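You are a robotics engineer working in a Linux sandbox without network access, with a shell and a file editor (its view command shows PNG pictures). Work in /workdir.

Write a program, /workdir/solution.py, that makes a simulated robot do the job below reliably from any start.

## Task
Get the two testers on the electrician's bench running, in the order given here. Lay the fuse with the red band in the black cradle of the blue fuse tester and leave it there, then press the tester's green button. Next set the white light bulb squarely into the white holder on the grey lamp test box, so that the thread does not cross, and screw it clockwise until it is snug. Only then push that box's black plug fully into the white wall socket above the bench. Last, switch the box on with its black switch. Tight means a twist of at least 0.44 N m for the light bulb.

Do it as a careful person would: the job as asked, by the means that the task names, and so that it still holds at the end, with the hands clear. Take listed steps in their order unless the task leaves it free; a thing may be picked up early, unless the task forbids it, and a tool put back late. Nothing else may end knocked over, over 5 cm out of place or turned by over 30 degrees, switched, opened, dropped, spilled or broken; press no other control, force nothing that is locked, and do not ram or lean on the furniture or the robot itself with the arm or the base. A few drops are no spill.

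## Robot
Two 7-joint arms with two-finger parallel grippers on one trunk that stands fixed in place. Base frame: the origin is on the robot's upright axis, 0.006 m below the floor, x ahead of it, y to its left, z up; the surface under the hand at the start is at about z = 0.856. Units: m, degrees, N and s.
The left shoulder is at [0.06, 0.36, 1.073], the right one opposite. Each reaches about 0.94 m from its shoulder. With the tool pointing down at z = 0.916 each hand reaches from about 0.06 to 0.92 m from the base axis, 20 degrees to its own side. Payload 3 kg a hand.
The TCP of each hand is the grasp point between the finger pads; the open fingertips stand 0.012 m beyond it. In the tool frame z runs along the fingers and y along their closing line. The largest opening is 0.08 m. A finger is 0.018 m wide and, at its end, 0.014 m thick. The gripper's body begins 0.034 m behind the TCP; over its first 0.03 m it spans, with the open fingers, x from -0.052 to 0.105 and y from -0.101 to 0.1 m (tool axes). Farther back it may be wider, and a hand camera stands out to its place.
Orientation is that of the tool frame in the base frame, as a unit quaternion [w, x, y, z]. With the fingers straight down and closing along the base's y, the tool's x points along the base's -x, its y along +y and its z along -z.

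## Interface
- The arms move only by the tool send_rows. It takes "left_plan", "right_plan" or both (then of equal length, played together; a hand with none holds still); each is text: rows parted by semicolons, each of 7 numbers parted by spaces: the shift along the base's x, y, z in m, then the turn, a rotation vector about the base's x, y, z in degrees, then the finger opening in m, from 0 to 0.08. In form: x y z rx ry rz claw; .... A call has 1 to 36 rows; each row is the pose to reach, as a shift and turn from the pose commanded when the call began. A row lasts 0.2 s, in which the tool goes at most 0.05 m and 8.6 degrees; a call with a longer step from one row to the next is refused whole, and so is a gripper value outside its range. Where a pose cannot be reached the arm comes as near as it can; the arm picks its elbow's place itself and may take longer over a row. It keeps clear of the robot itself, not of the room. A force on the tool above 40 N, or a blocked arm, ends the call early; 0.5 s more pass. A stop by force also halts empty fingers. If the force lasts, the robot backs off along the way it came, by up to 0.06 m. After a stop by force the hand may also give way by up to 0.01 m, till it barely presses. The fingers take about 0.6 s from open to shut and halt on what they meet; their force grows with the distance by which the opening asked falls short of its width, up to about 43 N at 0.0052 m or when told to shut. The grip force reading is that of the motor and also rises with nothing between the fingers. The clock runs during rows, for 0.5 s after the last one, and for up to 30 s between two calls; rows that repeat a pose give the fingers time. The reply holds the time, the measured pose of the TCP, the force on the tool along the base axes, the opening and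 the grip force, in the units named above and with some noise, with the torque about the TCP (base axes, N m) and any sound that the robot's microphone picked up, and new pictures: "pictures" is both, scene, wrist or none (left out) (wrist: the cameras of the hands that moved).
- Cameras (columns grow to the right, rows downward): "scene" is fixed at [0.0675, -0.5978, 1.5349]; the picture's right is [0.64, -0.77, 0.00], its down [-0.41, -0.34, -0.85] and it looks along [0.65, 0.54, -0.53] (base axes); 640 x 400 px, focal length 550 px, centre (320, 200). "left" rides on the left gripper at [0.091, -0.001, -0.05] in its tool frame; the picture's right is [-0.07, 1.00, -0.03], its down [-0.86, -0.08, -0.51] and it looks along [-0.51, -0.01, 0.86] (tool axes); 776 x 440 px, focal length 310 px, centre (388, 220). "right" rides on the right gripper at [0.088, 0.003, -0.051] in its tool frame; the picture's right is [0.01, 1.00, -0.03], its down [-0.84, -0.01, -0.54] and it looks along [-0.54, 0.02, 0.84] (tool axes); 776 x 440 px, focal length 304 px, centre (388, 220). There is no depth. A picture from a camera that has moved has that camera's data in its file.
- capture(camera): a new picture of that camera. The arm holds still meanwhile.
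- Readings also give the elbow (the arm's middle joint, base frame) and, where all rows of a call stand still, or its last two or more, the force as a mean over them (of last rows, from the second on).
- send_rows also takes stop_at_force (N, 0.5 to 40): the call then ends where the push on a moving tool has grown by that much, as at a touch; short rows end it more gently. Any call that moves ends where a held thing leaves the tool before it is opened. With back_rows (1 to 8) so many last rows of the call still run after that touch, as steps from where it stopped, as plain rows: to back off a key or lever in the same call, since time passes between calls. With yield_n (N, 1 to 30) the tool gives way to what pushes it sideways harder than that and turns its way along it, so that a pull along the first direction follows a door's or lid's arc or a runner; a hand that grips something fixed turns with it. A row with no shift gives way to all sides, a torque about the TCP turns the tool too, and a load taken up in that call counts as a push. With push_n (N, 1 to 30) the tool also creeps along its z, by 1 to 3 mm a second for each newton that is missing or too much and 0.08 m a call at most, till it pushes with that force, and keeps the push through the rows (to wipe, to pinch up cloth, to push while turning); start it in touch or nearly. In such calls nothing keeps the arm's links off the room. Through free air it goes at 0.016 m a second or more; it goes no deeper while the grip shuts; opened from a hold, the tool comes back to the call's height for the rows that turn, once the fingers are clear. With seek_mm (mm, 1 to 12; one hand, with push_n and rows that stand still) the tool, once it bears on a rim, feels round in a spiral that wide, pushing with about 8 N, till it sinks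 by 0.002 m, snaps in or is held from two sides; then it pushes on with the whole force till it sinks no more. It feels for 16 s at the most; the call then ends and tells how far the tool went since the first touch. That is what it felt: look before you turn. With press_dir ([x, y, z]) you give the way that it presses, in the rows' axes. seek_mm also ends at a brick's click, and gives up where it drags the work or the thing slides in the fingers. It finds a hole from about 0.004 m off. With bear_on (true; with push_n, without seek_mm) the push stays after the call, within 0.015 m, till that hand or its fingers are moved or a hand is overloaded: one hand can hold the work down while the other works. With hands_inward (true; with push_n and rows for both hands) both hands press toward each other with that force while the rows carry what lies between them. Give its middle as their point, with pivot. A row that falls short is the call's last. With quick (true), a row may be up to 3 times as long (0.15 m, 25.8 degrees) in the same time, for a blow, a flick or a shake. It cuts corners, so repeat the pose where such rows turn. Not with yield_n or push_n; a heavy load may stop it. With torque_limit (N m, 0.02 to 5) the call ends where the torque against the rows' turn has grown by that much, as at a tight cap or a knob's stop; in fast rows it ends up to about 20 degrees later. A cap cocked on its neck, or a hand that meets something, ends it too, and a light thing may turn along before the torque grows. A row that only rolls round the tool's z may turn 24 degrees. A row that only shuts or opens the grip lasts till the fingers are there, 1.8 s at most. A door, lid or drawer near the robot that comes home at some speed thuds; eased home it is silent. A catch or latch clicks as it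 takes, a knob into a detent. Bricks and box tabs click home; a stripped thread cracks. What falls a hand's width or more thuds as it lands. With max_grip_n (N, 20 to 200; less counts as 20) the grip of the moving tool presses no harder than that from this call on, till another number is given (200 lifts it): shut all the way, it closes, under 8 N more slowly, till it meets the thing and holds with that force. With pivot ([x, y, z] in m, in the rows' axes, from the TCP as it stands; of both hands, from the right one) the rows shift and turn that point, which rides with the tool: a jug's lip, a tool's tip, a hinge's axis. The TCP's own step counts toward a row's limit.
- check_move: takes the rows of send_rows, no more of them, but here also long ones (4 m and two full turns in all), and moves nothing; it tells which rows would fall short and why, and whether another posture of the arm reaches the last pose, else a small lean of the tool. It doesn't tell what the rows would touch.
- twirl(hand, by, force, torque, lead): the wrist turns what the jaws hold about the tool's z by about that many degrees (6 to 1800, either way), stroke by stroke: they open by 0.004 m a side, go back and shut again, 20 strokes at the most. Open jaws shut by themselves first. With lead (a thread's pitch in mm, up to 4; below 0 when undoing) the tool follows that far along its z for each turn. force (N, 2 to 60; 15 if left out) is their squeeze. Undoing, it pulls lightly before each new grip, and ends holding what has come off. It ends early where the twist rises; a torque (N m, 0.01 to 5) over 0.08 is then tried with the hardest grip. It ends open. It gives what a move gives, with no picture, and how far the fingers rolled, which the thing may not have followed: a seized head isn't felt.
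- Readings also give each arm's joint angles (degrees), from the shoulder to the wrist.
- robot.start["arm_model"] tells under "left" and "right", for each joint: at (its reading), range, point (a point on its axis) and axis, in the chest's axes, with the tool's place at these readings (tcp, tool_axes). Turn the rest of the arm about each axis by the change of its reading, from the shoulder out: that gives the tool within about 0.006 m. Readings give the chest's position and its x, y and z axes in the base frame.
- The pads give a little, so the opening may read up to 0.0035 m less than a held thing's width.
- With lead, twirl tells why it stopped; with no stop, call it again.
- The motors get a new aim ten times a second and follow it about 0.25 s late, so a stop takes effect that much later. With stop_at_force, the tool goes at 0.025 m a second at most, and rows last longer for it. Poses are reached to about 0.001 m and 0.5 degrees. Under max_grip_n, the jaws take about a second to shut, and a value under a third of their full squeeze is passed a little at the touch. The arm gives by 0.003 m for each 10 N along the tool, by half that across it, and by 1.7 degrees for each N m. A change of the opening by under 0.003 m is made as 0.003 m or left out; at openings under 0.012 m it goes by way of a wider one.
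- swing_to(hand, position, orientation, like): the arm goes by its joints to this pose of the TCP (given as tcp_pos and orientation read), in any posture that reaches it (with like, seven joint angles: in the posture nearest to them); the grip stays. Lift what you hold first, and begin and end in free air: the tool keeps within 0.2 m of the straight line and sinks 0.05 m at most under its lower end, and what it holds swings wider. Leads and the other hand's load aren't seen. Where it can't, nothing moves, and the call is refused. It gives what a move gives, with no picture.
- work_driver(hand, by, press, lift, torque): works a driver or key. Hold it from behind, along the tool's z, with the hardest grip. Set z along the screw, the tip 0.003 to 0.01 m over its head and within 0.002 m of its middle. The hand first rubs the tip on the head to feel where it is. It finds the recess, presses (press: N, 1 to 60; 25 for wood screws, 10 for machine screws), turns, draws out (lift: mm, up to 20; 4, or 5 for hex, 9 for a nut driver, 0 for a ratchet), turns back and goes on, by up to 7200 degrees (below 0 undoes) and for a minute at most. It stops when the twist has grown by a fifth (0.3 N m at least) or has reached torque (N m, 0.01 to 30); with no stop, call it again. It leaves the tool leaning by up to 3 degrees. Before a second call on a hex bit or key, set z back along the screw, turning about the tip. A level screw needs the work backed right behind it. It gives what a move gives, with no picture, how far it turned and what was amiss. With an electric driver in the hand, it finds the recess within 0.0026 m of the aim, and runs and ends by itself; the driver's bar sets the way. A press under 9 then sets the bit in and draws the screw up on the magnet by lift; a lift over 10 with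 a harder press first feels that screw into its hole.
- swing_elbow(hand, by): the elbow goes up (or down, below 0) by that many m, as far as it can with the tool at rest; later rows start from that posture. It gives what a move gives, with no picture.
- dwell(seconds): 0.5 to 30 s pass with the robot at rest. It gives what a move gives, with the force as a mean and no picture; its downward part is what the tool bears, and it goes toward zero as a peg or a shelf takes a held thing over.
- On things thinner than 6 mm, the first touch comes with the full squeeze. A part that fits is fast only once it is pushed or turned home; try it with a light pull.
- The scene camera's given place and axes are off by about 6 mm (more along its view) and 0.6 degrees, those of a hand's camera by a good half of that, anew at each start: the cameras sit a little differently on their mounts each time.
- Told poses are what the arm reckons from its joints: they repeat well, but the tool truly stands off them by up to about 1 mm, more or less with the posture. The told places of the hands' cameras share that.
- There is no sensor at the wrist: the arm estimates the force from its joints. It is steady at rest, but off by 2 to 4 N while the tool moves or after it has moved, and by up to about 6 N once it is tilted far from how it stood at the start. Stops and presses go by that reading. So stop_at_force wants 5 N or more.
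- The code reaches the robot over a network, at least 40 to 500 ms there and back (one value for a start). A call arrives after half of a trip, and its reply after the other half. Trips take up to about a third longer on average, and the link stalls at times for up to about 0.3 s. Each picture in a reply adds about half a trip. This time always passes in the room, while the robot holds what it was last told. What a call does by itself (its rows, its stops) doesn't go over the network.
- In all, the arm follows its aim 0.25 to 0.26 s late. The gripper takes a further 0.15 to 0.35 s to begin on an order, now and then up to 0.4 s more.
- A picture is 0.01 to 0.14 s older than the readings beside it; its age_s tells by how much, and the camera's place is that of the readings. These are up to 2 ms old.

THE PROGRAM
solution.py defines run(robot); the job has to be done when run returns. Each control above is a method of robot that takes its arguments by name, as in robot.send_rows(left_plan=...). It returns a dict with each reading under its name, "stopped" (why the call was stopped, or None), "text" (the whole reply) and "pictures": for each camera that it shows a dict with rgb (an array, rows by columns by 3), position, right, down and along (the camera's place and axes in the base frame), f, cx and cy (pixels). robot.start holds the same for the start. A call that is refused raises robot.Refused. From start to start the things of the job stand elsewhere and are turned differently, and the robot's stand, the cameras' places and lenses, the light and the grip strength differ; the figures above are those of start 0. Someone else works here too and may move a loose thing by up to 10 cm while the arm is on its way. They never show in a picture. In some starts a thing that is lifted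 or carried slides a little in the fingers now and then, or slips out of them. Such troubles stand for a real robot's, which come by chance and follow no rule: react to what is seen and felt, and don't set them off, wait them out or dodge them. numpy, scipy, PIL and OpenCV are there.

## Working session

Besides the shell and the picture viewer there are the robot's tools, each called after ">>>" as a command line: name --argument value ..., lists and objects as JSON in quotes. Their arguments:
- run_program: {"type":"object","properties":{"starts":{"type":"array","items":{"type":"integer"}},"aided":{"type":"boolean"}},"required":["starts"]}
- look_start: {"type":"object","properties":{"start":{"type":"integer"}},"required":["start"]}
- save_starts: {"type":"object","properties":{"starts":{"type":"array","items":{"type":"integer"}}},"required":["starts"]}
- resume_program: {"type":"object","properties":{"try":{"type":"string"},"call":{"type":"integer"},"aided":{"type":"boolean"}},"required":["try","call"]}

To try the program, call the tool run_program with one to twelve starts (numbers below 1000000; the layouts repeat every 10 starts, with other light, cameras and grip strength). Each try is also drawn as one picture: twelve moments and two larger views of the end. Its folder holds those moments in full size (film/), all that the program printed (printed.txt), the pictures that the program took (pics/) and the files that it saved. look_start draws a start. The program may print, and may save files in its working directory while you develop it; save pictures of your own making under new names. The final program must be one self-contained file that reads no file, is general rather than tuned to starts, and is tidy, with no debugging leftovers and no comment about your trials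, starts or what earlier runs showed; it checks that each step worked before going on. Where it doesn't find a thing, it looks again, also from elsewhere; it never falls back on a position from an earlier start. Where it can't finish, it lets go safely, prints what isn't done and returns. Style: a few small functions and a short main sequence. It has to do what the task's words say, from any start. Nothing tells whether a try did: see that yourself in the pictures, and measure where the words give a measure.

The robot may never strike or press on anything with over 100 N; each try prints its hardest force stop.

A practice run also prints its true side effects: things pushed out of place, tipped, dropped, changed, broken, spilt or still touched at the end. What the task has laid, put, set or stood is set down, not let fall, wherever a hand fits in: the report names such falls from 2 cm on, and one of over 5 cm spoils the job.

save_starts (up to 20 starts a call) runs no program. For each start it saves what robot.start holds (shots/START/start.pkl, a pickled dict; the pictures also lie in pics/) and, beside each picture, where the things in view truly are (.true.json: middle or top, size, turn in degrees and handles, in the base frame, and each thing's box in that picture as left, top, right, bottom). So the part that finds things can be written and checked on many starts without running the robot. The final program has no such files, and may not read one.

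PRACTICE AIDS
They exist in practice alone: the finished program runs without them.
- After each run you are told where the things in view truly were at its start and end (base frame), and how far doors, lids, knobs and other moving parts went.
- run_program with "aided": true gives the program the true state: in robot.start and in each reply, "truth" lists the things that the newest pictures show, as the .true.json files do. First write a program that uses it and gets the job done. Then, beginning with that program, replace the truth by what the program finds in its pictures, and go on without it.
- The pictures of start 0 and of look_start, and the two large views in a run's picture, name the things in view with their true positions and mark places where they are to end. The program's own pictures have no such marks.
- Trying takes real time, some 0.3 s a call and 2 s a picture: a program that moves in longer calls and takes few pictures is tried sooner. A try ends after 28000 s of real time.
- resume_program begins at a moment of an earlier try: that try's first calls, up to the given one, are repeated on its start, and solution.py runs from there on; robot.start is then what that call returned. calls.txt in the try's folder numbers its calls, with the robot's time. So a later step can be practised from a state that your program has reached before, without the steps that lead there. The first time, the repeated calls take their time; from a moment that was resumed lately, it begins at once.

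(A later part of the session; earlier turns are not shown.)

```bash
cd /workdir && cat dev/src/d_bench.py
```

```text
# ---------------------------------------------------------------- the bench

# Blocks to keep clear of, from the bench top below the socket: x into the wall, y to the left.
FURNITURE = {
    "bench": ((-0.58, -0.35, -0.5), (0.05, 0.97, 0)),
    "back wall": ((0.04, -1, -1), (1, 2, 2)),
    "side wall": ((-2, -1.5, -1), (1, -0.39, 2)),
    "drawer cabinet": ((-0.185, 0.14, 0.35), (0.1, 0.76, 0.64)),
    "parts bin": ((-0.52, -0.265, 0), (-0.31, -0.1, 0.072)),
    "socket plates": ((-0.54, 0.015, 0), (-0.325, 0.185, 0.02)),
    "back boxes": ((-0.54, 0.22, 0), (-0.357, 0.406, 0.035)),
    "junction boxes": ((-0.16, 0.464, 0), (0.05, 0.74, 0.028)),
    "tape rolls": ((-0.205, 0.745, 0), (0.05, 0.97, 0.04)),
}
TRUNK = ((-0.3, -0.25, 0), (0.12, 0.25, 1.2))
LOOKOUTS = {"left": [(-0.35, 0.57), (-0.25, 0.4), (-0.45, 0.7)], "right": [(-0.2, 0.2), (-0.15, -0.05), (-0.25, 0.35)]}


class Bench:
    """What is known of the workplace. One arm works at it while the other one rests."""

    def __init__(self, robot):
        self.arm, self.idle = Arm(robot, "right"), Arm(robot, "left")
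        self.mishaps = Failed, robot.Refused
        self.lookouts = {side: cycle(spots) for side, spots in LOOKOUTS.items()}
        self.ground = None
        self.frames = {}
        self.margin = 0.003
        self.missed = defaultdict(list)
        self.screwed = 0

    def use(self, side):
        if self.arm.side != side:
            self.park()
            self.arm, self.idle = self.idle, self.arm
        return self.arm

    def park(self):
        self.begin([Option(0, [rest_pose(self.arm)])])

    def toward_wall(self, frame, by):
        return pose(by * self.ground[:3, 0]) @ frame

    def furniture(self, *without):
        return [(self.ground, *corners) for name, corners in FURNITURE.items() if name not in without]

    def blocks(self, *without):
        """All that the arm has to keep clear of, the given things left out."""
        limbs = self.idle.body([self.idle.joints])[0, :, :3]
        blocks = [(UPRIGHT, *TRUNK), (UPRIGHT, limbs.min(0) - 0.07, limbs.max(0) + 0.07)]
        blocks += self.furniture(*without)
        return blocks + [(frame, *MM * np.array(corners)) for thing, frame in self.frames.items()
                         if thing not in without for corners in thing.bulk]

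    def begin(self, options, *without, **demands):
        """Choose one of the options, in which the given things may be touched, and swing to its first pose."""
        option, posture = self.arm.choose(options, self.blocks(*without), **demands)
        self.swing_to(posture)
        if not self.arm.load and option.opening != self.arm.opening:
            self.arm.grip(option.opening)
        return option

    def swing_to(self, posture):
        """Swing to a posture: close to things or low over the bench only near the ends, and within the cord's reach."""
        def measure(postures):
            spheres = arm.body(postures)
            return arm.chain.forward(postures)[7], gaps(spheres, blocks).T, (spheres @ BOTTOM).min(1)

        def lack(postures, rigour):
            tools, room, height = measure(postures)
            away = rigour * length(place(tools[:, None] - ends))
            too_near = np.min(end_room.min(0) - 0.001 + 0.12 * away, 1, initial=0.03) - room
            too_low = np.min(end_height - 0.02 * (1 - rigour ** 2) + 0.5 * away, 1, initial=self.ground[2, 3] + 0.15) - height
            too_far = self.cord_strain(tools @ inverse(grip), ends @ inverse(grip), rigour) if load is PLUG else 0 * height
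            return length(np.maximum(0, [*too_near, too_low / 3, too_far]).T)

        arm, (load, grip) = self.arm, self.arm.load or (None, None)
        blocks = self.blocks(load)
        ends, end_room, end_height = measure([arm.joints, posture])
        arm.swing(joint_line(arm.route(posture, lack), 0.45 if load else 0.9))

    def cord_strain(self, plugs, reached, rigour=0):
        """By how much these frames of the plug might overstretch the cord, given some that it does reach."""
        span = partial(cord_span, self.frames[BOX])
        return span(plugs) - max(CORD_LENGTH - 0.09 * rigour, *span(reached) + 0.004)

    def allows(self, plan, frames=(), margin=0.003):
        """Whether a plan could be made with this margin, if things had these other frames."""
        imagined = copy(self)
        imagined.frames, imagined.margin = self.frames | dict(frames), margin
        try:
            plan(imagined)
        except Blocked:
            return False
        return True

    def look_at(self, target, distance, pitch, count, *without):
        """Pictures of a place from different sides."""
        tools = {(side, rise, far): pose(target) @ lean(side, pitch + rise) @ stand_off(distance + far)
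                 for side, rise, far in product(range(-75, 91, 15), range(-15, 46, 15), (0, 0.05, 0.1))}
        eyes = {key: apply(tool, CAMERA) - target for key, tool in tools.items()}
        blocks, views = self.blocks(*without), []
        hidden = {key: clearance(balls(target + np.outer(np.linspace(0.25, 1, 16), eye)), blocks) < 0.02
                  for key, eye in eyes.items()}
        for _ in range(count):
            options = []
            for (side, rise, far), tool in tools.items():
                apart = min([55] + [angle(eyes[side, rise, far], place(view.camera) - target) for view in views])
                cost = abs(side + 20) / 90 + abs(rise) / 40 + 12 * far - apart / 20 + 4 * hidden[side, rise, far]
                options.append(Option(cost, [tool]))
            self.begin(options, wanted=0.04)
            views.append(self.arm.look())
        return views

    def notice(self, things, views, middle, reach):
        """Note where the pictures show these things, within reach of a place."""
        def possible(frame):
            return clearance(balls([place(frame)]), self.furniture("bench")) > 0.004

        middle = apply(inverse(self.ground), middle)[:2]
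        low, high = np.clip([middle - reach, middle + reach], (-0.55, -0.3), (-0.02, 0.92))
        for thing in things:
            known = [self.frames.pop(thing)] if thing in self.frames else []
            guesses = list(filter(possible, [*known, *thing.guesses(views, self.ground, low, high)]))
            match = guesses and thing.fit(views, guesses)
            if match and match.score() > thing.lookalike and possible(match.frame):
                self.frames[thing] = match.frame

    def survey(self, *things):
        """Look over the arm's side of the bench till these things are found."""
        for _ in LOOKOUTS[self.arm.side]:
            missing = [thing for thing in things if thing not in self.frames]
            if missing:
                middle = apply(self.ground, (*next(self.lookouts[self.arm.side]), 0.1))
                self.notice(missing, self.look_at(middle, 0.33, 0, 2), middle, 0.28)

    def locate(self, thing, pitch=0, count=2, beside=()):
        """Find a thing and measure from close by where it is, and which other things lie beside it."""
        for _ in range(3):
            self.survey(thing)
            if thing in self.frames:
                middle = place(self.frames[thing])
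                self.notice([thing, *beside], self.look_at(middle, 0.2, pitch, count, thing), middle, 0.057)
                if thing in self.frames and length(place(self.frames[thing]) - middle) < 0.04:
                    return self.frames[thing]
        raise Failed(f"the {thing.name} is nowhere to be seen")

    def confirm(self, thing, view):
        """A thing's frame as corrected by one more picture, which has to show it still there."""
        match = thing.shape.fit(self.frames[thing], [view], np.minimum(thing.slack, (2, 2, 1, 0.5, 0.5, 1)), 14)
        if match.support < 0.25:
            raise Failed(f"the {thing.name} is no longer where it was")
        return match.frame


def rest_pose(arm):
    return shift(0.34, 0.42 if arm.side == "left" else -0.42, 1.25) @ lean(0, 15)


def stand_off(distance):
    """The tool's shift from a place that its camera sees from this distance, clear of the fingers."""
    return shift(*distance * np.array([0.42, 0, -0.91]) - CAMERA)


# ---------------------------------------------------------------- carrying

def raised(frame, by):
    return shift(z=by) @ frame


def grips_from(frame, headings, pitches, opening, back=0.05, cost=0):
    """Ways to bring the fingers round a frame's origin."""
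    holds = [(frame @ lean(side, pitch), cost + abs(pitch) / 40) for side, pitch in product(headings, pitches)]
    return [Option(cost, [hold @ shift(z=-back), hold], opening, hold) for hold, cost in holds]


def with_leeway(grips, offsets=((0, 0, 0),), skews=((0, 0, 0),)):
    """Each grip's variants with the hand a little off and askew, the plainest first."""
    changes = sorted(((length(offset) / 0.008) ** 2 + length(skew) / 8, offset, skew) for offset, skew in product(offsets, skews))
    return [[Option(cost + extra, pose(offset) @ poses @ turn(*skew), opening, pose(offset) @ hold @ turn(*skew))
             for extra, offset, skew in changes] for cost, poses, opening, hold, _ in grips]


def corner_grips(side, cost):
    """Ways to take the plug across two of its corners."""
    return with_leeway(grips_from(shift(z=0.004), (side, side + 180), PITCHES, 0.074, cost=cost),
                       [(0, 0, 0), (0, 0, 0.007)], product((0, -7, 7), [0], [0]))


def end_grips(side, cost):
    """Ways to take the plug by its ends, beside the sleeve; the fingers come in sideways and push a cord aside."""
    grips = []
    for pitch, roll in product(range(-35, 41, 5), (0, 180)):
        spots = turn(z=side) @ shift(0.0165, 0, 0.003 + pitch / 6000) @ [shift(0.014, 0, 0.012), UPRIGHT]
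        beside, hold = spots @ lean(0, pitch, roll)
        grips.append([Option(cost + abs(pitch) / 40, [beside @ shift(z=-0.04), beside, hold], 0.052, hold)])
    return grips


PITCHES = range(-50, 51, 10)
FUSE_GRIPS = with_leeway(grips_from(shift(z=0.007), (0, 180), PITCHES, 0.028)
                         + grips_from(shift(z=0.007), (90, 270), PITCHES, 0.06, cost=1))
BULB_GRIPS = with_leeway(grips_from(UPRIGHT, range(0, 360, 30), range(0, 71, 10), 0.08, 0.07))
SIDE_GRIPS = with_leeway(grips_from(shift(z=0.004), (90, 270), range(-60, 61, 10), 0.05),
                         product([0], (0, -0.012, 0.012), (0, 0.007)),
                         [*product((0, -7, 7), [0], (0, -10, 10)), (-14, 0, 0), (14, 0, 0)])


@dataclass
class Errand:
    """A thing to be taken with one of the grips and brought to its place by one of the ways in."""
    thing: Thing
    grips: list
    ways: list

    def way_out(self, bench, tool, hold):
        """Lift; a plug beside the switch is then drawn past it and away, or its cord might raise the lever."""
        lifted, lever = raised(tool, 0.012), bench.frames[BOX] @ SWITCH
        sleeve, spots = apply(lifted @ inverse(hold), SLEEVE), apply(lever, [(-0.05, -0.07, 0), (-0.04, -0.11, 0)])
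        if self.thing is PLUG and length(sleeve - apply(lever, (0, -0.03, 0))) < 0.1:
            return [lifted, *(pose((spot - sleeve) * (1, 1, 0)) @ lifted for spot in spots)]
        return [lifted]

    def risk(self, bench, hold):
        """A cost for a grip that comes in along the cord, or is much like one that has missed."""
        palm, *others = place([hold, *bench.missed[self.thing]] @ shift(z=-0.05))
        along_cord = 2500 * min(0, palm[1]) ** 2 if self.thing is PLUG else 0
        return along_cord + sum(max(0, 4 - 130 * length(palm - other)) for other in others)

    def free_grips(self, bench):
        """Those variants of the grips that leave the hand more room than the plainer ones."""
        frame, blocks = bench.frames[self.thing], bench.blocks(self.thing)
        for variants in self.grips:
            widest = -1
            for grip in variants:
                gap = hand_clearance(frame @ grip.poses, grip.opening, blocks)
                if gap > max(widest + 0.001, bench.margin):
                    yield grip._replace(cost=grip.cost + self.risk(bench, grip.hold), poses=frame @ grip.poses)
                widest = max(widest, gap)
                if not -0.03 < widest < 0.015:
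                    break

    def options(self, bench):
        for cost, poses, opening, hold, _ in self.free_grips(bench):
            poses = [*poses, *self.way_out(bench, poses[-1], hold)]
            yield from (Option(cost + way.cost, poses, opening, hold, way.poses @ hold) for way in self.ways)

    def plan(self, bench, dearest=np.inf):
        bench.arm.choose(self.options(bench), bench.blocks(self.thing), margin=bench.margin, patience=0, dearest=dearest)

    def plan_plainly(self, bench):
        least = min(variants[0].cost for variants in self.grips)
        plain = [variants[:4] for variants in self.grips if variants[0].cost < least + 2]
        replace(self, grips=plain).plan(bench, least + LONG_WAY)

    def fetch(self, bench, once_lifted=lambda bench: None):
        """Pick the thing up and carry it."""
        arm, thing, way = bench.arm, self.thing, bench.begin(self.options(bench), self.thing)
        via, goal = bench.confirm(thing, arm.look()) @ [inverse(bench.frames[thing]) @ way.poses[1], way.hold]
        bench.missed[thing].append(way.hold)  # till it has proved to hold
        if arm.feel(goal, 9, via) and length(place(goal - arm.tool)) > 0.005:
            raise Failed(f"something is in the way of the {thing.name}")
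        arm.grip(0)
        arm.load = thing, way.hold
        arm.move(*self.way_out(bench, arm.aim, way.hold), step=0.005)
        once_lifted(bench)
        way_in = self.carry(bench)
        bench.missed[thing].pop()
        return way_in

    def carry(self, bench):
        """Swing the thing to the start of the best way in, anew if it turns in the fingers, and return that way."""
        arm = bench.arm
        check_load(arm)
        for _ in range(3):
            grip = arm.load[1]
            options = [Option(way.cost, way.poses @ grip, arm.width + 0.01) for way in self.ways]
            if self.thing is PLUG:
                unwind(bench, arm.choose(options, bench.blocks(PLUG), margin=-0.002)[1])
            way = bench.begin(options, self.thing, margin=-0.002)
            check_load(arm)
            if length(difference(grip, arm.load[1])[1]) < 8:
                break
        return way.poses @ inverse(grip)


def check_load(arm):
    """See how the load sits between the fingers; return its match and the picture with it blanked out."""
    (thing, grip), view = arm.load, arm.look()
    if arm.width < 0.012:
        raise Failed(f"the {thing.name} is not in the hand")
    if thing is PLUG and arm.width < 0.0368:  # the squeeze has set it square to the pads
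        skew = np.degrees(np.cross(grip[:3, 1], (np.sign(grip[0, 1]), 0, 0)))
        grip = pose(place(grip), (turn(*skew) @ grip)[:3, :3])
    match = thing.fit_in_hand(view, arm.tool, grip)
    arm.load = thing, inverse(match.frame) @ arm.tool
    view.hide(apply(match.frame, thing.shape.samples[:, :3]))
    return match, view


def insert(bench, target, seat, short, seek=False):
    """Ease the load along its axis into a seat on the target, trying round it while it stops too short."""
    arm, seat = bench.arm, inverse(bench.frames[target]) @ seat
    for aside in [(0, 0, 0), *lathe([(0.006 if seek else 0.002, 0)], 6)]:
        match, view = check_load(arm)
        if match.support < 0.22:
            raise Failed(f"the {arm.load[0].name} sits askew in the hand")
        seen = bench.confirm(target, view)  # less exact, but a try may have moved the target
        goal = (seen if any(aside) else bench.frames[target]) @ seat @ pose(aside)
        arm.move(goal @ shift(z=0.026) @ arm.load[1], step=0.005, degrees=3)
        touched = arm.feel(goal @ shift(z=-0.0075) @ arm.load[1], 6)
        if seek:
            arm.push([arm.aim] * 2, -goal[:3, 2], 12, seek_mm=6)
            check_load(arm)
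        reached = inverse(goal) @ arm.tool @ inverse(arm.load[1])
        if touched and reached[2, 3] < short and reached[2, 2] > 0.98:
            return
        arm.move(goal @ shift(z=0.028 - reached[2, 3]) @ reached @ arm.load[1], step=0.005)
    raise Failed(f"the {arm.load[0].name} does not go into the {target.name}")


def let_go(bench):
    thing, grip = bench.arm.load
    bench.frames[thing], bench.arm.load = bench.arm.tool @ inverse(grip), None
    withdraw(bench, thing)


def withdraw(bench, *without):
    """Open the fingers a little and draw them back from what they were at."""
    arm, options = bench.arm, []
    arm.grip(min(0.08, arm.width + 0.016))
    for back, up in product((0.07, 0.05, 0.03), (0, 0.02, -0.02)):
        end = raised(arm.aim @ shift(z=-back), up)
        room = min(0.04, clearance(balls([place(end)]), bench.blocks()))
        options.append(Option(10 * abs(up) - 20 * back - 200 * room, [end], arm.width))
    try:
        way, _ = arm.choose(options, bench.blocks(*without), from_here=True, margin=-0.003, wanted=0.01)
        arm.move(*way.poses, step=0.015)
    except Blocked:
        arm.feel(arm.aim @ shift(z=-0.04), 10)


def press(bench, thing, spot, pitches, forces, sound):
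    """Push with shut fingers on a spot of a thing, harder each time till the sound comes; tell whether it did."""
    arm, frame, spot = bench.arm, bench.frames[thing], raised(spot, 0.012)
    way = bench.begin(grips_from(frame @ spot, range(0, 360, 30), pitches, 0, 0.035), thing)
    frame, touch = bench.confirm(thing, arm.look()), inverse(frame) @ way.poses[1]
    arm.move(frame @ raised(touch, 0.012), step=0.01)
    arm.sounds = ""
    for force in forces:
        if sound not in arm.sounds:
            arm.feel(frame @ raised(touch, -0.024), force)
    arm.move(frame @ raised(touch, 0.012), way.poses[0], step=0.01)
    return sound in arm.sounds


# ---------------------------------------------------------------- making way

def stood(frame, spot, more):
    """A frame set upright on a spot and turned by some more degrees."""
    return pose(spot) @ turn(z=heading(frame[:, 0]) + more)


def cord_span(box, plugs):
    """How much cord it takes from the box to frames of the plug, round the box's corner if need be."""
    x, y, z = (place(inverse(box) @ plugs @ pose(SLEEVE)) - CORD).T
    corner = np.copysign(0.08, y) * np.clip(np.minimum(-x, 0.08 - z) / 0.04, 0, 1)
    return np.abs(corner) + np.sqrt(x ** 2 + (y - corner) ** 2 + z ** 2)


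def bearing(bench, plug):
    """By how many degrees a frame of the plug has to turn for its sleeve to face where the cord leaves the box."""
    return heading(apply(turn(z=90) @ inverse(plug) @ bench.frames[BOX], CORD))


def shed_the_cord(bench):
    """Turn the lifted plug to face the box, no farther from it than now, so that a cord across it slides off."""
    arm, away, outlet = bench.arm, bearing(bench, bench.frames[PLUG]), apply(bench.frames[BOX], CORD)
    if abs(away) < 70 or arm.width < 0.039:
        return
    out, blocks, options = place(bench.frames[PLUG]) - outlet, bench.blocks(PLUG), []
    for side, rise, roll in product(range(-60, 61, 20), (25, 40, 55, 70), range(-60, 61, 30)):
        plug = pose(outlet) @ turn(z=heading(out) + side - 90) @ turn(x=rise) @ shift(y=length(out)) @ turn(y=roll)
        tool = plug @ turn(z=np.copysign(abs(away) - 80, -away)) @ arm.load[1]
        if clearance(swept(PLUG.surface(), line([arm.aim, tool]) @ inverse(arm.load[1])), blocks) > 0.008:
            options.append(Option((abs(side) + rise / 2 + abs(roll)) / 60, [tool], arm.width))
    with suppress(Blocked):
        arm.move(*arm.choose(options, blocks, from_here=True, margin=-0.002)[0].poses, step=0.01, degrees=5)


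def unwind(bench, posture):
    """If the hand has to turn the long way to a posture, let it do so while it points along the plug's cord."""
    arm, outlet, options = bench.arm, pose(apply(bench.frames[BOX], CORD)), []
    for side, pitch, roll, way in product(range(-90, 91, 45), (10, 30, 50), range(0, 360, 30), (1, -1)):
        tool = outlet @ lean(side, pitch, roll) @ shift(z=-0.16)
        options.append(Option(pitch / 40, [tool @ turn(z=way * more) for more in (0, 140, 280)], arm.width))
    if arm.chain.winding(*arm.joints) @ arm.chain.winding(*posture) < 0:
        arm.move(*bench.begin(options, dearest=LONG_WAY).poses)


def open_places(bench, thing, reach=1, degrees=0):
    """Frames within reach of its present one in which a thing could stand freely, the handiest first."""
    frame, blocks, spheres, ends = bench.frames[thing], bench.blocks(thing, "bench"), thing.surface(), []
    spots = apply(raised(bench.ground, thing.rests[0][0]), lattice((-0.27, -0.2, 0), (-0.06, 0.8, 0), 0.03))
    for spot, more in product(spots[length(spots - place(frame)) < reach], range(-degrees, degrees + 1, 15)):
        gap = clearance(swept(spheres, [stood(frame, spot, more)]), blocks)
        if gap > 0.015:
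            ends.append((60 * length(spot - place(frame)) ** 2 + abs(more) / 60 + 0.4 / (gap + 0.02), spot, more))
    return [stood(frame, spot, more) for _, spot, more in sorted(ends, key=lambda entry: entry[0])]


def ways_down(ends):
    return [Option(rank / 4, [raised(end, 0.02), raised(end, 0.005)]) for rank, end in enumerate(ends)]


def set_down(bench):
    bench.arm.feel(raised(bench.arm.aim, -0.026), 6)
    let_go(bench)


def make_way(bench, errand, thing, grips, places):
    """While an errand is blocked, move the thing to where it is not, if possible even if the thing springs back."""
    def works(end):
        return bench.allows(errand.plan_plainly, {thing: end}, 0.008)

    def doubts(end):
        short = line([end, bench.frames[thing]], 0.01, 4)
        spares = [short[len(short) // 6], short[len(short) // 3], end @ turn(z=15), end @ turn(z=-15)]
        return sum(not works(spare) for spare in spares)

    side = bench.arm.side
    for _ in range(3):
        if bench.allows(errand.plan):
            return
        ends = sorted(islice(filter(works, places(bench)), 12), key=doubts)
        bench.use("right")
        Errand(thing, grips, ways_down(ends)).fetch(bench)
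        set_down(bench)
        bench.locate(thing, 10, 3)
        bench.use(side)


def recover(bench):
    """After a mishap, put back what the hand holds and draw it back."""
    arm = bench.arm
    if arm.load and arm.width > 0.012:
        thing = arm.load[0]
        with suppress(Blocked):
            Errand(thing, [], ways_down([bench.frames[thing], *open_places(bench, thing, 0.1, 90)])).carry(bench)
        set_down(bench)
    arm.load = None
    if arm.opening < arm.width - 0.005 or bench.frames and clearance(balls([place(arm.tool)]), bench.blocks()) < 0.03:
        withdraw(bench, FUSE, BULB, PLUG)
```

```bash
cd /workdir && cat dev/src/e_steps.py
```

```text
# ---------------------------------------------------------------- the steps

SNUG = 0.68  # N m: the twist that is asked for, and the noise of its reading on top


def find_the_bench(bench):
    """Draw both hands back, check their cameras and find the wall socket, from which the room is laid out."""
    def lookout(arm, y):
        return shift(y=y) @ rest_pose(arm) @ turn(*arm.random.uniform(-1, 1, 3) * (0, 5, 12))

    views = []
    for arm in (bench.idle, bench.arm):
        arm.move(lookout(arm, 0))
        arm.calibrate()
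    for y in (-0.12, 0.05, 0.22):
        bench.arm.move(lookout(bench.arm, y))
        views.append(bench.arm.look())
    match = SOCKET.fit(views, SOCKET.guesses(views, shift(z=0.856), (0.6, -1), (1.2, 0.2)))
    if not match:
        raise Failed("the wall socket is nowhere to be seen")
    bench.frames[SOCKET], bench.ground = match.frame, raised(match.frame, -0.17)
    bench.notice([BOX, BULB, PLUG], views, place(bench.ground), 0.6)
    bench.survey(BOX, BULB, PLUG)
    bench.ground = raised(bench.locate(SOCKET, 35, 3), -0.17)


def ways_to_cradle(tester):
    return [Option(0, [raised(tester @ CRADLE @ turn(z=end), up) for up in (0.03, 0.009)]) for end in (0, 180)]


def lay_the_fuse(bench):
    def in_cradle():
        fuse = inverse(bench.frames[TESTER] @ CRADLE) @ bench.locate(FUSE, beside=(BLUE_FUSE, YELLOW_FUSE))
        return np.all(np.abs(place(fuse)) < (0.007, 0.011, 0.0045)) and abs(fuse[2, 0]) < 0.12

    arm, errand = bench.use("left"), Errand(FUSE, FUSE_GRIPS, ways_to_cradle(bench.locate(TESTER)))
    if in_cradle():
        return
    make_way(bench, errand, BULB, BULB_GRIPS, partial(open_places, thing=BULB))
    insert(bench, TESTER, raised(errand.fetch(bench)[-1], -0.009), 0.012)
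    arm.move(raised(arm.aim, 0.001))
    let_go(bench)
    if not in_cradle():
        raise Failed("the fuse does not lie in the cradle")


def press_the_button(bench):
    if not press(bench, TESTER, UPRIGHT, [0], (10, 20, 32), "click"):
        raise Failed("the button does not click")


def ways_to_holder(box):
    """Ways to lower the bulb into the holder and to turn it there by a stroke."""
    return [Option(60 / stroke, box @ HOLDER @ turn(z=side) @ [shift(z=0.03), UPRIGHT, turn(z=-stroke)])
            for side, stroke in product(range(0, 360, 30), (70, 50, 35))]


def reach_for_the_bulb(bench, ways):
    """Bring the open hand before the seated bulb; return the poses that take it through the last leg of a way."""
    options = [Option(way.cost + grip.cost, [*way.poses[-2] @ grip.poses, way.poses[-1] @ grip.hold])
               for way, (grip,) in product(ways, BULB_GRIPS)]
    return bench.begin(options, BULB).poses[1:]


def twist(arm, start, end, press):
    """Grip the bulb, press it down and turn it toward a pose till it resists; return by how many degrees."""
    arm.move(start)
    arm.grip(0)
    arm.move(raised(start, -press))
    arm.play(line([arm.aim, raised(end, -press - 0.001)], degrees=2), torque_limit=SNUG)
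    turned = length(difference(start, arm.tool)[1])
    arm.grip(0.074)
    return turned


def screw(bench, start, end):
    """Turn the bulb in strokes till it resists from the start of one. Pressing keeps the box from turning along."""
    for _ in range(20):
        turned = twist(bench.arm, start, end, 0.008 if bench.screwed else 0.001)
        bench.screwed += turned
        if turned < 7:
            break
    else:
        raise Failed("the bulb does not get snug")
    if bench.screwed < 140:
        while bench.screwed > -30:
            bench.screwed -= max(10, twist(bench.arm, end, start, -0.001))
        bench.screwed = 0
        raise Failed("the bulb's thread was crossed")


def fit_the_bulb(bench):
    arm, ways = bench.use("right"), ways_to_holder(bench.locate(BOX))
    bulb = bench.locate(BULB, 15)
    if bulb[2, 2] > 0.95:
        bench.frames[BULB] = pose(place(bulb))
    if bench.screwed:
        start, end = reach_for_the_bulb(bench, ways[:3])
    else:
        _, seat, turned = Errand(BULB, BULB_GRIPS, ways).fetch(bench)
        insert(bench, BOX, seat, 0.006)
        bulb = bench.frames[BULB] = pose(place(arm.aim @ inverse(arm.load[1])))
        arm.load, start, end = None, arm.aim, bulb @ inverse(seat) @ turned @ inverse(bulb) @ arm.aim
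    screw(bench, start, end)
    withdraw(bench, BULB)


def plug_places(bench):
    """Where the plug could stand, leaning as now or upright; first where its springy cord changes least."""
    def change(end):
        bend = length(apply((inverse(end) - inverse(plug)) @ bench.frames[BOX], CORD))
        return bend + length(place(end - plug)) / 3 + angle(end[2, :3], plug[2, :3]) / 1000

    plug, home = bench.frames[PLUG], bench.frames[SOCKET] @ PLUGGED
    tilt = inverse(stood(plug, (*plug[:2, 3], bench.ground[2, 3] + PLUG.rests[0][0]), 0)) @ plug
    ends = [end for end in open_places(bench, PLUG, 0.14, 90) if bench.cord_strain(end, (plug, home)) < 0]
    return sorted([*ends, *(end @ tilt for end in ends)], key=change)


def fetch_the_plug(bench):
    """Bring the plug before the socket, by way of a handier place if need be."""
    errand = Errand(PLUG, SIDE_GRIPS, [Option(0, bench.frames[SOCKET] @ PLUGGED @ [shift(z=0.028), shift(z=0.005)])])
    for give in (0, 0.012, -0.012):  # the box slides at a touch, so the hand may pass this much closer to the bulb
        bulb = pose(give * bench.ground[:3, 1]) @ bench.frames[BOX] @ HOLDER
        if bench.allows(errand.plan, {BULB: bulb}):
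            bench.frames[BULB] = bulb
            break
    away, leans = bearing(bench, bench.frames[PLUG]), bench.frames[PLUG][2, 2] < 0.99
    corner, side = (40, 0) if away < 0 else (-40, 180)  # these are clear of a cord that comes past the plug
    if abs(away) > 63 and (leans or bench.missed[PLUG] or not bench.allows(errand.plan)):
        errand.grips = SIDE_GRIPS + corner_grips(corner, -8) + end_grips(side, -8)
    elif not bench.allows(errand.plan):
        errand.grips = SIDE_GRIPS + end_grips(0, 1) + end_grips(180, 1)
    grips = SIDE_GRIPS + corner_grips(corner, 2.5) + end_grips(side, 3.5) + corner_grips(-corner, 7)
    make_way(bench, errand, PLUG, grips, plug_places)
    errand.fetch(bench, shed_the_cord)


def rock_home(arm):
    """Rock the plug on its pins under a firm push, wider each time, till it snaps in."""
    for degrees in (2.5, 4):
        if "snap" not in arm.sounds:
            pins = arm.aim @ inverse(arm.load[1]) @ shift(z=-0.02)
            tilts = [*lathe([(degrees, 0)] * 2, 12), (0, 0, 0)]
            arm.push([pins @ turn(*tilt) @ inverse(pins) @ arm.aim for tilt in tilts], -pins[:3, 2], 30)


def plug_in(bench):
    def proud():
        """By how much the plug stands out of the socket."""
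        plug = inverse(bench.frames[SOCKET] @ PLUGGED) @ bench.locate(PLUG, 25, 3)
        return plug[2, 3] if length(place(plug)) < 0.02 else np.inf

    if proud() == np.inf:
        fetch_the_plug(bench)
        bench.arm.sounds = ""
        insert(bench, SOCKET, bench.frames[SOCKET] @ PLUGGED, 0.015, seek=True)
        rock_home(bench.arm)
        let_go(bench)
    if "snap" not in bench.arm.sounds or proud() > 0.003:
        if proud() < np.inf:
            press(bench, PLUG, shift(z=0.012), (-44, -32, -20, 20, 32, 44), [38], "snap")
        if proud() > 0.003:
            raise Failed("the plug is not fully in")


def ways_to_switch(box):
    """Ways to pinch the lever and raise it by turning the hand about its pivot."""
    ways = []
    for pitch, roll, twist in product(range(15, 56, 5), (0, 180), (0, -15, 15)):
        pinch = turn(x=25) @ shift(y=-0.025) @ turn(y=twist) @ turn(x=-25) @ lean(90, pitch, roll)
        poses = [pinch @ shift(z=-0.05), *(turn(x=-up) @ pinch for up in range(0, 37, 9))]
        poses.append(shift(y=-0.04, z=0.01) @ poses[-1])
        ways.append(Option(abs(pitch - 40) / 40 + abs(twist) / 10, box @ SWITCH @ poses, 0.03))
    return ways


def plan_switching(bench):
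    bench.arm.choose(ways_to_switch(bench.frames[BOX]), bench.blocks(), margin=bench.margin, patience=0)


def ways_to_slide(bench):
    """Small moves of the bulb, and of the box with it, that free the switch; clockwise, so that it stays tight."""
    box, blocks = bench.frames[BOX], bench.blocks(BOX, BULB, "bench")
    for move, spin in product(lathe([(0.02, 0), (0.033, 0)], 10), (5, 14, 25)):
        end = box @ shift(0.04) @ pose(move) @ turn(z=-spin) @ shift(-0.04)
        if (clearance(swept(BOX.surface(), [end]), blocks) > 0.008 and cord_span(end, bench.frames[PLUG]) < CORD_LENGTH
                and bench.allows(plan_switching, {BOX: end, BULB: end @ HOLDER}, 0.008)):
            yield Option(100 * length(move) + spin / 10, [box @ HOLDER, end @ HOLDER])


def slide_the_box(bench):
    start, end = reach_for_the_bulb(bench, ways_to_slide(bench))
    bench.arm.move(start)
    bench.arm.grip(0)
    bench.arm.feel(end, 15)
    withdraw(bench, BULB)
    bench.frames[BULB] = bench.locate(BOX, 20) @ HOLDER


def switch_on(bench):
    def lit():
        bulb = place(bench.frames[BOX] @ HOLDER)
        return any(view.glows(bulb) for view in bench.look_at(bulb, 0.25, 20, 2, BULB))

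    if lit():
        return
    bench.locate(BOX, 20)
    if not bench.allows(plan_switching):
        slide_the_box(bench)
    way = bench.begin(ways_to_switch(bench.frames[BOX]))
    bench.arm.feel(way.poses[1], 8)
    bench.arm.grip(0)
    bench.arm.move(*way.poses[2:-1], step=0.003, degrees=4)
    bench.arm.grip(way.opening)
    bench.arm.move(way.poses[-1], step=0.01)
    if not lit():
        raise Failed("the bulb does not light")


def persist(step, bench, attempts=8):
    """Try a step till it works; return what went wrong last if it never does."""
    for _ in range(attempts):
        try:
            recover(bench)
            return step(bench)
        except bench.mishaps as error:
            trouble = error
    return trouble


STEPS = [find_the_bench, lay_the_fuse, press_the_button, fit_the_bulb, plug_in, switch_on]


def run(robot):
    bench = Bench(robot)
    for number, step in enumerate(STEPS):
        trouble = persist(step, bench)
        if trouble:
            print(f"Not done, as {trouble}:", ", ".join(left.__name__.replace("_", " ") for left in STEPS[number:]))
            break
    persist(Bench.park, bench)
```

>>> run_program --starts '[100,102,108,109,107,110]' --aided true

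```text
start 100: the program ran to its end; ended at 433 s after 245 calls; force stops 1, the hardest at 44 N; side effects: none; picture: runs/061_start100/film.png
truly, at the start (base frame, m): red fuse middle [0.608, 0.108, 0.864], turned 1.0 degrees; fuse cradle top [0.451, 0.264, 0.897], turned -84.0 degrees; fuse test button middle [0.54, 0.228, 0.901], slid to -0.0 (shut 0.0, open 0.004); lamp test box middle [0.749, -0.134, 0.903], turned 7.0 degrees; lamp test box plug middle [0.778, -0.368, 0.877], turned 152.0 degrees; lamp test box socket middle [0.96, -0.333, 1.026], turned -83.0 degrees; lamp test switch middle [0.808, -0.21, 0.885], turned to -0.0 degrees (shut 0.0, open 50.0); bushes drawer middle [0.848, 0.056, 1.248], slid to 0.0 (shut 0.0, open 0.128); crimps drawer middle [0.86, -0.043, 1.313], slid to 0.0 (shut 0.0, open 0.128); lock rings drawer middle [0.86, -0.043, 1.248], slid to 0.0 (shut 0.0, open 0.128); light bulb middle [0.644, 0.028, 0.909], turned 8.0 degrees; saddles drawer middle [0.872, -0.143, 1.313], slid to -0.0 (shut 0.0, open 0.128); earths drawer middle [0.872, -0.143, 1.378], slid to 0.0 (shut 0.0, open 0.128); markers drawer middle [0.872, -0.143, 1.248], slid to -0.0 (shut 0.0, open 0.128); clips drawer middle [0.872, -0.143, 1.443], slid to 0.0 (shut 0.0, open 0.128); blue fuse middle [0.535, 0.155, 0.864], turned -54.0 degrees
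truly, at the end (base frame, m): red fuse middle [0.455, 0.265, 0.906], turned -86.0 degrees; fuse cradle top [0.451, 0.264, 0.897], turned -84.0 degrees; fuse test button middle [0.54, 0.228, 0.901], slid to -0.0 (shut 0.0, open 0.004); lamp test box middle [0.748, -0.134, 0.903], turned 7.0 degrees; lamp test box plug middle [0.947, -0.335, 1.026], turned -83.0 degrees; lamp test box socket middle [0.96, -0.333, 1.026], turned -83.0 degrees; lamp test switch middle [0.807, -0.21, 0.896], turned to 50.0 degrees (shut 0.0, open 50.0); voltage pen middle [0.443, 0.478, 0.865], turned -73.0 degrees; double socket plate middle [0.457, -0.293, 0.869], turned -82.0 degrees; double socket plate middle [0.458, -0.292, 0.86], turned -85.0 degrees; fuse tester middle [0.491, 0.268, 0.882], turned -84.0 degrees; cable connector middle [0.517, -0.522, 0.866], turned 7.0 degrees; cable connector middle [0.499, -0.569, 0.866], turned 106.0 degrees
truly, parts that move: fuse test button slides from 0 (shut) to 4 (open) mm: -0 at the start, -0 to 2.6 on the way, -0 at the end; lamp test switch turns from 0 (shut) to 50 (open) degrees: -0 at the start, -0 to 50 on the way, 50 at the end; bushes drawer slides from 0 (shut) to 128 (open) mm: 0 at the start, 0 to 0 on the way, 0 at the end; crimps drawer slides from 0 (shut) to 128 (open) mm: 0 at the start, 0 to 0 on the way, 0 at the end; lock rings drawer slides from 0 (shut) to 128 (open) mm: 0 at the start, 0 to 0 on the way, 0 at the end; saddles drawer slides from 0 (shut) to 128 (open) mm: -0 at the start, -0 to -0 on the way, -0 at the end; earths drawer slides from 0 (shut) to 128 (open) mm: 0 at the start, 0 to 0 on the way, 0 at the end; markers drawer slides from 0 (shut) to 128 (open) mm: -0 at the start, -0 to -0 on the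 way, -0 at the end

start 102: the program ran to its end; ended at 468 s after 238 calls; force stops 1, the hardest at 46 N; side effects: none; picture: runs/061_start102/film.png
truly, at the start (base frame, m): red fuse middle [0.366, 0.011, 0.856], turned -167.0 degrees; fuse cradle top [0.525, 0.157, 0.888], turned -90.0 degrees; fuse test button middle [0.61, 0.112, 0.892], slid to -0.0 (shut 0.0, open 0.004); lamp test box middle [0.673, -0.438, 0.894], turned -178.0 degrees; lamp test box plug middle [0.743, -0.711, 0.868], turned -141.0 degrees; lamp test box socket middle [0.872, -0.54, 1.017], turned -96.0 degrees; lamp test switch middle [0.621, -0.358, 0.876], turned to -0.0 degrees (shut 0.0, open 50.0); spares drawer middle [0.823, -0.133, 1.304], slid to 0.0254 (shut 0.0, open 0.128); saddles drawer middle [0.828, -0.334, 1.304], slid to -0.0 (shut 0.0, open 0.128); earths drawer middle [0.828, -0.334, 1.369], slid to 0.0 (shut 0.0, open 0.128); markers drawer middle [0.828, -0.334, 1.239], slid to 0.0 (shut 0.0, open 0.128)
truly, at the end (base frame, m): red fuse middle [0.527, 0.154, 0.897], turned -89.0 degrees; fuse cradle top [0.525, 0.157, 0.888], turned -90.0 degrees; fuse test button middle [0.61, 0.112, 0.892], slid to -0.0 (shut 0.0, open 0.004); lamp test box middle [0.7, -0.438, 0.894], turned -165.0 degrees; lamp test box plug middle [0.859, -0.538, 1.017], turned -96.0 degrees; lamp test box socket middle [0.872, -0.54, 1.017], turned -96.0 degrees; lamp test switch middle [0.631, -0.371, 0.888], turned to 50.0 degrees (shut 0.0, open 50.0); double socket plate middle [0.39, -0.389, 0.86], turned -95.0 degrees; double socket plate middle [0.391, -0.388, 0.851], turned -98.0 degrees; double socket plate middle [0.492, -0.396, 0.86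], turned -91.0 degrees; double socket plate middle [0.491, -0.394, 0.851], turned -95.0 degrees; single back box middle [0.393, -0.225, 0.864], turned -89.0 degrees; cable connector middle [0.398, -0.626, 0.857], turned -6.0 degrees
truly, parts that move: fuse test button slides from 0 (shut) to 4 (open) mm: -0 at the start, -0 to 2.8 on the way, -0 at the end; lamp test switch turns from 0 (shut) to 50 (open) degrees: -0 at the start, -0 to 50 on the way, 50 at the end; spares drawer slides from 0 (shut) to 128 (open) mm: 25.4 at the start, 25.4 to 25.4 on the way, 25.4 at the end; saddles drawer slides from 0 (shut) to 128 (open) mm: -0 at the start, -0 to -0 on the way, -0 at the end; earths drawer slides from 0 (shut) to 128 (open) mm: 0 at the start, 0 to 0 on the way, 0 at the end; markers drawer slides from 0 (shut) to 128 (open) mm: 0 at the start, 0 to 0 on the way, 0 at the end; lock rings drawer slides from 0 (shut) to 128 (open) mm: 0 at the start, 0 to 0 on the way, 0 at the end; crimps drawer slides from 0 (shut) to 128 (open) mm: 0 at the start, 0 to 0 on the way, 0 at the end

start 108: the program ran to its end; ended at 657 s after 305 calls; force stops 2, the hardest at 46 N; side effects: none; picture: runs/061_start108/film.png
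truly, at the start (base frame, m): red fuse middle [0.394, 0.106, 0.859], turned -7.0 degrees; fuse cradle top [0.51, 0.194, 0.891], turned -90.0 degrees; fuse test button middle [0.595, 0.148, 0.895], slid to -0.0 (shut 0.0, open 0.004); lamp test box middle [0.782, -0.413, 0.897], turned 8.0 degrees; lamp test box plug middle [0.891, -0.282, 0.871], turned 113.0 degrees; lamp test box socket middle [0.922, -0.467, 1.02], turned -92.0 degrees; lamp test switch middle [0.842, -0.488, 0.879], turned to -0.0 degrees (shut 0.0, open 50.0); saddles drawer middle [0.864, -0.265, 1.307], slid to -0.0 (shut 0.0, open 0.128); earths drawer middle [0.864, -0.265, 1.372], slid to 0.0 (shut 0.0, open 0.128); markers drawer middle [0.864, -0.265, 1.242], slid to -0.0 (shut 0.0, open 0.128); bushes packet middle [0.829, -0.064, 1.24], turned -96.0 degrees; caps drawer middle [0.849, 0.036, 1.307], slid to 0.0253 (shut 0.0, open 0.128); bushes drawer middle [0.846, -0.064, 1.242], slid to 0.0252 (shut 0.0, open 0.128)
truly, at the end (base frame, m): red fuse middle [0.512, 0.189, 0.9], turned -89.0 degrees; fuse cradle top [0.511, 0.194, 0.891], turned -90.0 degrees; fuse test button middle [0.595, 0.148, 0.895], slid to -0.0 (shut 0.0, open 0.004); lamp test box middle [0.763, -0.421, 0.897], turned 4.0 degrees; lamp test box plug middle [0.908, -0.467, 1.02], turned -92.0 degrees; lamp test box socket middle [0.922, -0.467, 1.02], turned -92.0 degrees; lamp test switch middle [0.819, -0.5, 0.891], turned to 50.0 degrees (shut 0.0, open 50.0); double socket plate middle [0.429, -0.349, 0.863], turned -93.0 degrees; double socket plate middle [0.43, -0.348, 0.854], turned -96.0 degrees; double socket plate middle [0.531, -0.353, 0.863], turned -90.0 degrees; cable connector middle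 [0.454, -0.585, 0.86], turned -2.0 degrees; voltage pen middle [0.537, 0.414, 0.859], turned -82.0 degrees; double socket plate middle [0.529, -0.351, 0.854], turned -94.0 degrees
truly, parts that move: fuse test button slides from 0 (shut) to 4 (open) mm: -0 at the start, -0 to 2.9 on the way, -0 at the end; lamp test switch turns from 0 (shut) to 50 (open) degrees: -0 at the start, -0 to 50 on the way, 50 at the end; saddles drawer slides from 0 (shut) to 128 (open) mm: -0 at the start, -0 to -0 on the way, -0 at the end; earths drawer slides from 0 (shut) to 128 (open) mm: 0 at the start, 0 to 0 on the way, 0 at the end; markers drawer slides from 0 (shut) to 128 (open) mm: -0 at the start, -0 to -0 on the way, -0 at the end; caps drawer slides from 0 (shut) to 128 (open) mm: 25.3 at the start, 25.3 to 25.3 on the way, 25.3 at the end; bushes drawer slides from 0 (shut) to 128 (open) mm: 25.2 at the start, 25.2 to 25.2 on the way, 25.2 at the end; crimps drawer slides from 0 (shut) to 128 (open) mm: 25 at the start, 25 to 25 on the way, 25 at the end

start 109: the program ran to its end; ended at 865 s after 564 calls; force stops 0; side effects: test bulb tipped; picture: runs/061_start109/film.png
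truly, at the start (base frame, m): red fuse middle [0.633, 0.158, 0.864], turned -26.0 degrees; fuse cradle top [0.485, 0.341, 0.897], turned -83.0 degrees; fuse test button middle [0.575, 0.308, 0.901], slid to -0.0 (shut 0.0, open 0.004); lamp test box middle [0.767, -0.123, 0.903], turned -80.0 degrees; lamp test box plug middle [0.947, -0.377, 0.877], turned 161.0 degrees; lamp test box socket middle [0.99, -0.251, 1.026], turned -84.0 degrees; lamp test switch middle [0.694, -0.186, 0.885], turned to -0.0 degrees (shut 0.0, open 50.0); tails drawer middle [0.834, 0.335, 1.313], slid to 0.0254 (shut 0.0, open 0.128); buttons drawer middle [0.834, 0.335, 1.248], slid to 0.0253 (shut 0.0, open 0.128); buttons packet middle [0.837, 0.336, 1.246], turned -84.0 degrees; labels packet middle [0.806, 0.433, 1.246], turned -88.0 degrees; couplers drawer middle [0.87, 0.239, 1.248], slid to -0.0 (shut 0.0, open 0.128); labels drawer middle [0.823, 0.435, 1.248], slid to 0.0251 (shut 0.0, open 0.128); couplers packet middle [0.885, 0.228, 1.246], turned -85.0 degrees; bushes packet middle [0.867, 0.13, 1.246], turned -94.0 degrees; bushes drawer middle [0.881, 0.139, 1.248], slid to 0.0 (shut 0.0, open 0.128)
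truly, at the end (base frame, m): red fuse middle [0.485, 0.342, 0.906], turned -83.0 degrees; fuse cradle top [0.485, 0.341, 0.897], turned -83.0 degrees; fuse test button middle [0.575, 0.308, 0.901], slid to -0.0 (shut 0.0, open 0.004); lamp test box middle [0.767, -0.123, 0.903], turned -80.0 degrees; lamp test box plug middle [0.947, -0.377, 0.877], turned 161.0 degrees; lamp test box socket middle [0.99, -0.251, 1.026], turned -84.0 degrees; lamp test switch middle [0.694, -0.186, 0.885], turned to -0.0 degrees (shut 0.0, open 50.0); fuse tester middle [0.525, 0.346, 0.882], turned -83.0 degrees; cable connector middle [0.527, -0.482, 0.866], turned 105.0 degrees; cable connector middle [0.545, -0.435, 0.866], turned 6.0 degrees; voltage pen middle [0.481, 0.565, 0.865], turned -74.0 degrees
truly, parts that move: fuse test button slides from 0 (shut) to 4 (open) mm: -0 at the start, -0 to 3.6 on the way, -0 at the end; lamp test switch turns from 0 (shut) to 50 (open) degrees: -0 at the start, -0 to -0 on the way, -0 at the end; tails drawer slides from 0 (shut) to 128 (open) mm: 25.4 at the start, 25.4 to 25.4 on the way, 25.4 at the end; buttons drawer slides from 0 (shut) to 128 (open) mm: 25.3 at the start, 25.3 to 25.3 on the way, 25.3 at the end; couplers drawer slides from 0 (shut) to 128 (open) mm: -0 at the start, -0 to -0 on the way, -0 at the end; labels drawer slides from 0 (shut) to 128 (open) mm: 25.1 at the start, 25.1 to 25.1 on the way, 25.1 at the end; bushes drawer slides from 0 (shut) to 128 (open) mm: 0 at the start, 0 to 0 on the way, 0 at the end; crimps drawer slides from 0 (shut) to 128 (open) mm: 0 at the start, 0 to 0 on the way, 0 at the end
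Not done, as the bulb is nowhere to be seen: fit the bulb, plug in, switch on

start 107: the program ran to its end; ended at 470 s after 238 calls; force stops 0; side effects: none; picture: runs/061_start107/film.png
truly, at the start (base frame, m): red fuse middle [0.395, 0.271, 0.869], turned 54.0 degrees; fuse cradle top [0.497, 0.288, 0.901], turned -86.0 degrees; fuse test button middle [0.585, 0.249, 0.905], slid to -0.0 (shut 0.0, open 0.004); lamp test box middle [0.842, -0.09, 0.907], turned -117.0 degrees; lamp test box plug middle [0.917, -0.258, 0.883], turned -13.0 degrees; lamp test box socket middle [0.963, -0.323, 1.03], turned -85.0 degrees; lamp test switch middle [0.746, -0.098, 0.889], turned to -0.0 degrees (shut 0.0, open 50.0); couplers drawer middle [0.833, 0.168, 1.252], slid to 0.0254 (shut 0.0, open 0.128); chocs drawer middle [0.825, 0.268, 1.382], slid to 0.0254 (shut 0.0, open 0.128); caps drawer middle [0.859, 0.17, 1.317], slid to -0.0 (shut 0.0, open 0.128); blanks drawer middle [0.859, 0.17, 1.382], slid to 0.0 (shut 0.0, open 0.128); tails drawer middle [0.851, 0.27, 1.317], slid to 0.0 (shut 0.0, open 0.128); spares drawer middle [0.867, 0.07, 1.317], slid to -0.0 (shut 0.0, open 0.128); buttons drawer middle [0.851, 0.27, 1.252], slid to 0.0 (shut 0.0, open 0.128); bushes drawer middle [0.867, 0.07, 1.252], slid to 0.0 (shut 0.0, open 0.128); links packet middle [0.8, 0.366, 1.315], turned -89.0 degrees
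truly, at the end (base frame, m): red fuse middle [0.495, 0.291, 0.91], turned 90.0 degrees; fuse cradle top [0.497, 0.288, 0.901], turned -86.0 degrees; fuse test button middle [0.585, 0.249, 0.905], slid to -0.0 (shut 0.0, open 0.004); lamp test box middle [0.826, -0.121, 0.907], turned -110.0 degrees; lamp test box plug middle [0.949, -0.324, 1.03], turned -85.0 degrees; lamp test box socket middle [0.963, -0.323, 1.03], turned -85.0 degrees; lamp test switch middle [0.732, -0.14, 0.901], turned to 50.0 degrees (shut 0.0, open 50.0); voltage pen middle [0.48, 0.509, 0.869], turned -75.0 degrees; cable connector middle [0.512, -0.494, 0.87], turned 5.0 degrees; double socket plate middle [0.461, -0.262, 0.873], turned -84.0 degrees; cable connector middle [0.492, -0.539, 0.87], turned 103.0 degrees; double socket plate middle [0.462, -0.261, 0.864], turned -88.0 degrees; fuse tester middle [0.537, 0.291, 0.886], turned -86.0 degrees; cable connector middle [0.552, -0.493, 0.87], turned -54.0 degrees; cable connector middle [0.486, -0.591, 0.87], turned -171.0 degrees; cable connector middle [0.539, -0.53, 0.87], turned 71.0 degrees
truly, parts that move: fuse test button slides from 0 (shut) to 4 (open) mm: -0 at the start, -0 to 2.7 on the way, -0 at the end; lamp test switch turns from 0 (shut) to 50 (open) degrees: -0 at the start, -0 to 50 on the way, 50 at the end; couplers drawer slides from 0 (shut) to 128 (open) mm: 25.4 at the start, 25.4 to 25.4 on the way, 25.4 at the end; chocs drawer slides from 0 (shut) to 128 (open) mm: 25.4 at the start, 25.4 to 25.4 on the way, 25.4 at the end; caps drawer slides from 0 (shut) to 128 (open) mm: -0 at the start, -0 to -0 on the way, -0 at the end; blanks drawer slides from 0 (shut) to 128 (open) mm: 0 at the start, 0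 to 0 on the way, 0 at the end; tails drawer slides from 0 (shut) to 128 (open) mm: 0 at the start, 0 to 0 on the way, 0 at the end; spares drawer slides from 0 (shut) to 128 (open) mm: -0 at the start, -0 to -0 on the way, -0 at the end

start 110: the program ran to its end; ended at 402 s after 229 calls; force stops 1, the hardest at 43 N; side effects: none; picture: runs/061_start110/film.png
truly, at the start (base frame, m): red fuse middle [0.609, 0.108, 0.855], turned 1.0 degrees; fuse cradle top [0.451, 0.264, 0.887], turned -84.0 degrees; fuse test button middle [0.54, 0.228, 0.891], slid to -0.0 (shut 0.0, open 0.004); lamp test box middle [0.749, -0.134, 0.893], turned 7.0 degrees; lamp test box plug middle [0.777, -0.368, 0.867], turned 152.0 degrees; lamp test box socket middle [0.96, -0.334, 1.016], turned -83.0 degrees; lamp test switch middle [0.808, -0.21, 0.875], turned to -0.0 degrees (shut 0.0, open 50.0); buttons drawer middle [0.823, 0.254, 1.238], slid to 0.0 (shut 0.0, open 0.128); couplers drawer middle [0.835, 0.155, 1.238], slid to 0.0 (shut 0.0, open 0.128); labels drawer middle [0.811, 0.353, 1.238], slid to -0.0 (shut 0.0, open 0.128); bushes drawer middle [0.848, 0.056, 1.238], slid to 0.0 (shut 0.0, open 0.128); markers drawer middle [0.872, -0.143, 1.238], slid to -0.0 (shut 0.0, open 0.128); lock rings drawer middle [0.86, -0.044, 1.238], slid to 0.0 (shut 0.0, open 0.128)
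truly, at the end (base frame, m): red fuse middle [0.454, 0.262, 0.896], turned -86.0 degrees; fuse cradle top [0.451, 0.264, 0.887], turned -84.0 degrees; fuse test button middle [0.541, 0.228, 0.891], slid to -0.0 (shut 0.0, open 0.004); lamp test box middle [0.747, -0.135, 0.893], turned 6.0 degrees; lamp test box plug middle [0.947, -0.335, 1.016], turned -83.0 degrees; lamp test box socket middle [0.96, -0.334, 1.016], turned -83.0 degrees; lamp test switch middle [0.805, -0.212, 0.887], turned to 50.0 degrees (shut 0.0, open 50.0); voltage pen middle [0.443, 0.477, 0.855], turned -73.0 degrees; double socket plate middle [0.457, -0.293, 0.859], turned -82.0 degrees; double socket plate middle [0.458, -0.292, 0.85], turned -85.0 degrees; fuse tester middle [0.491, 0.268, 0.872], turned -84.0 degrees; cable connector middle [0.517, -0.523, 0.856], turned 7.0 degrees
truly, parts that move: fuse test button slides from 0 (shut) to 4 (open) mm: -0 at the start, -0 to 2.8 on the way, -0 at the end; lamp test switch turns from 0 (shut) to 50 (open) degrees: -0 at the start, -0 to 50 on the way, 50 at the end; buttons drawer slides from 0 (shut) to 128 (open) mm: 0 at the start, 0 to 0 on the way, 0 at the end; couplers drawer slides from 0 (shut) to 128 (open) mm: 0 at the start, 0 to 0 on the way, 0 at the end; labels drawer slides from 0 (shut) to 128 (open) mm: -0 at the start, -0 to -0 on the way, -0 at the end; bushes drawer slides from 0 (shut) to 128 (open) mm: 0 at the start, 0 to 0 on the way, 0 at the end; markers drawer slides from 0 (shut) to 128 (open) mm: -0 at the start, -0 to -0 on the way, -0 at the end; lock rings drawer slides from 0 (shut) to 128 (open) mm: 0 at the start, 0 to 0 on the way, 0 at the end
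```

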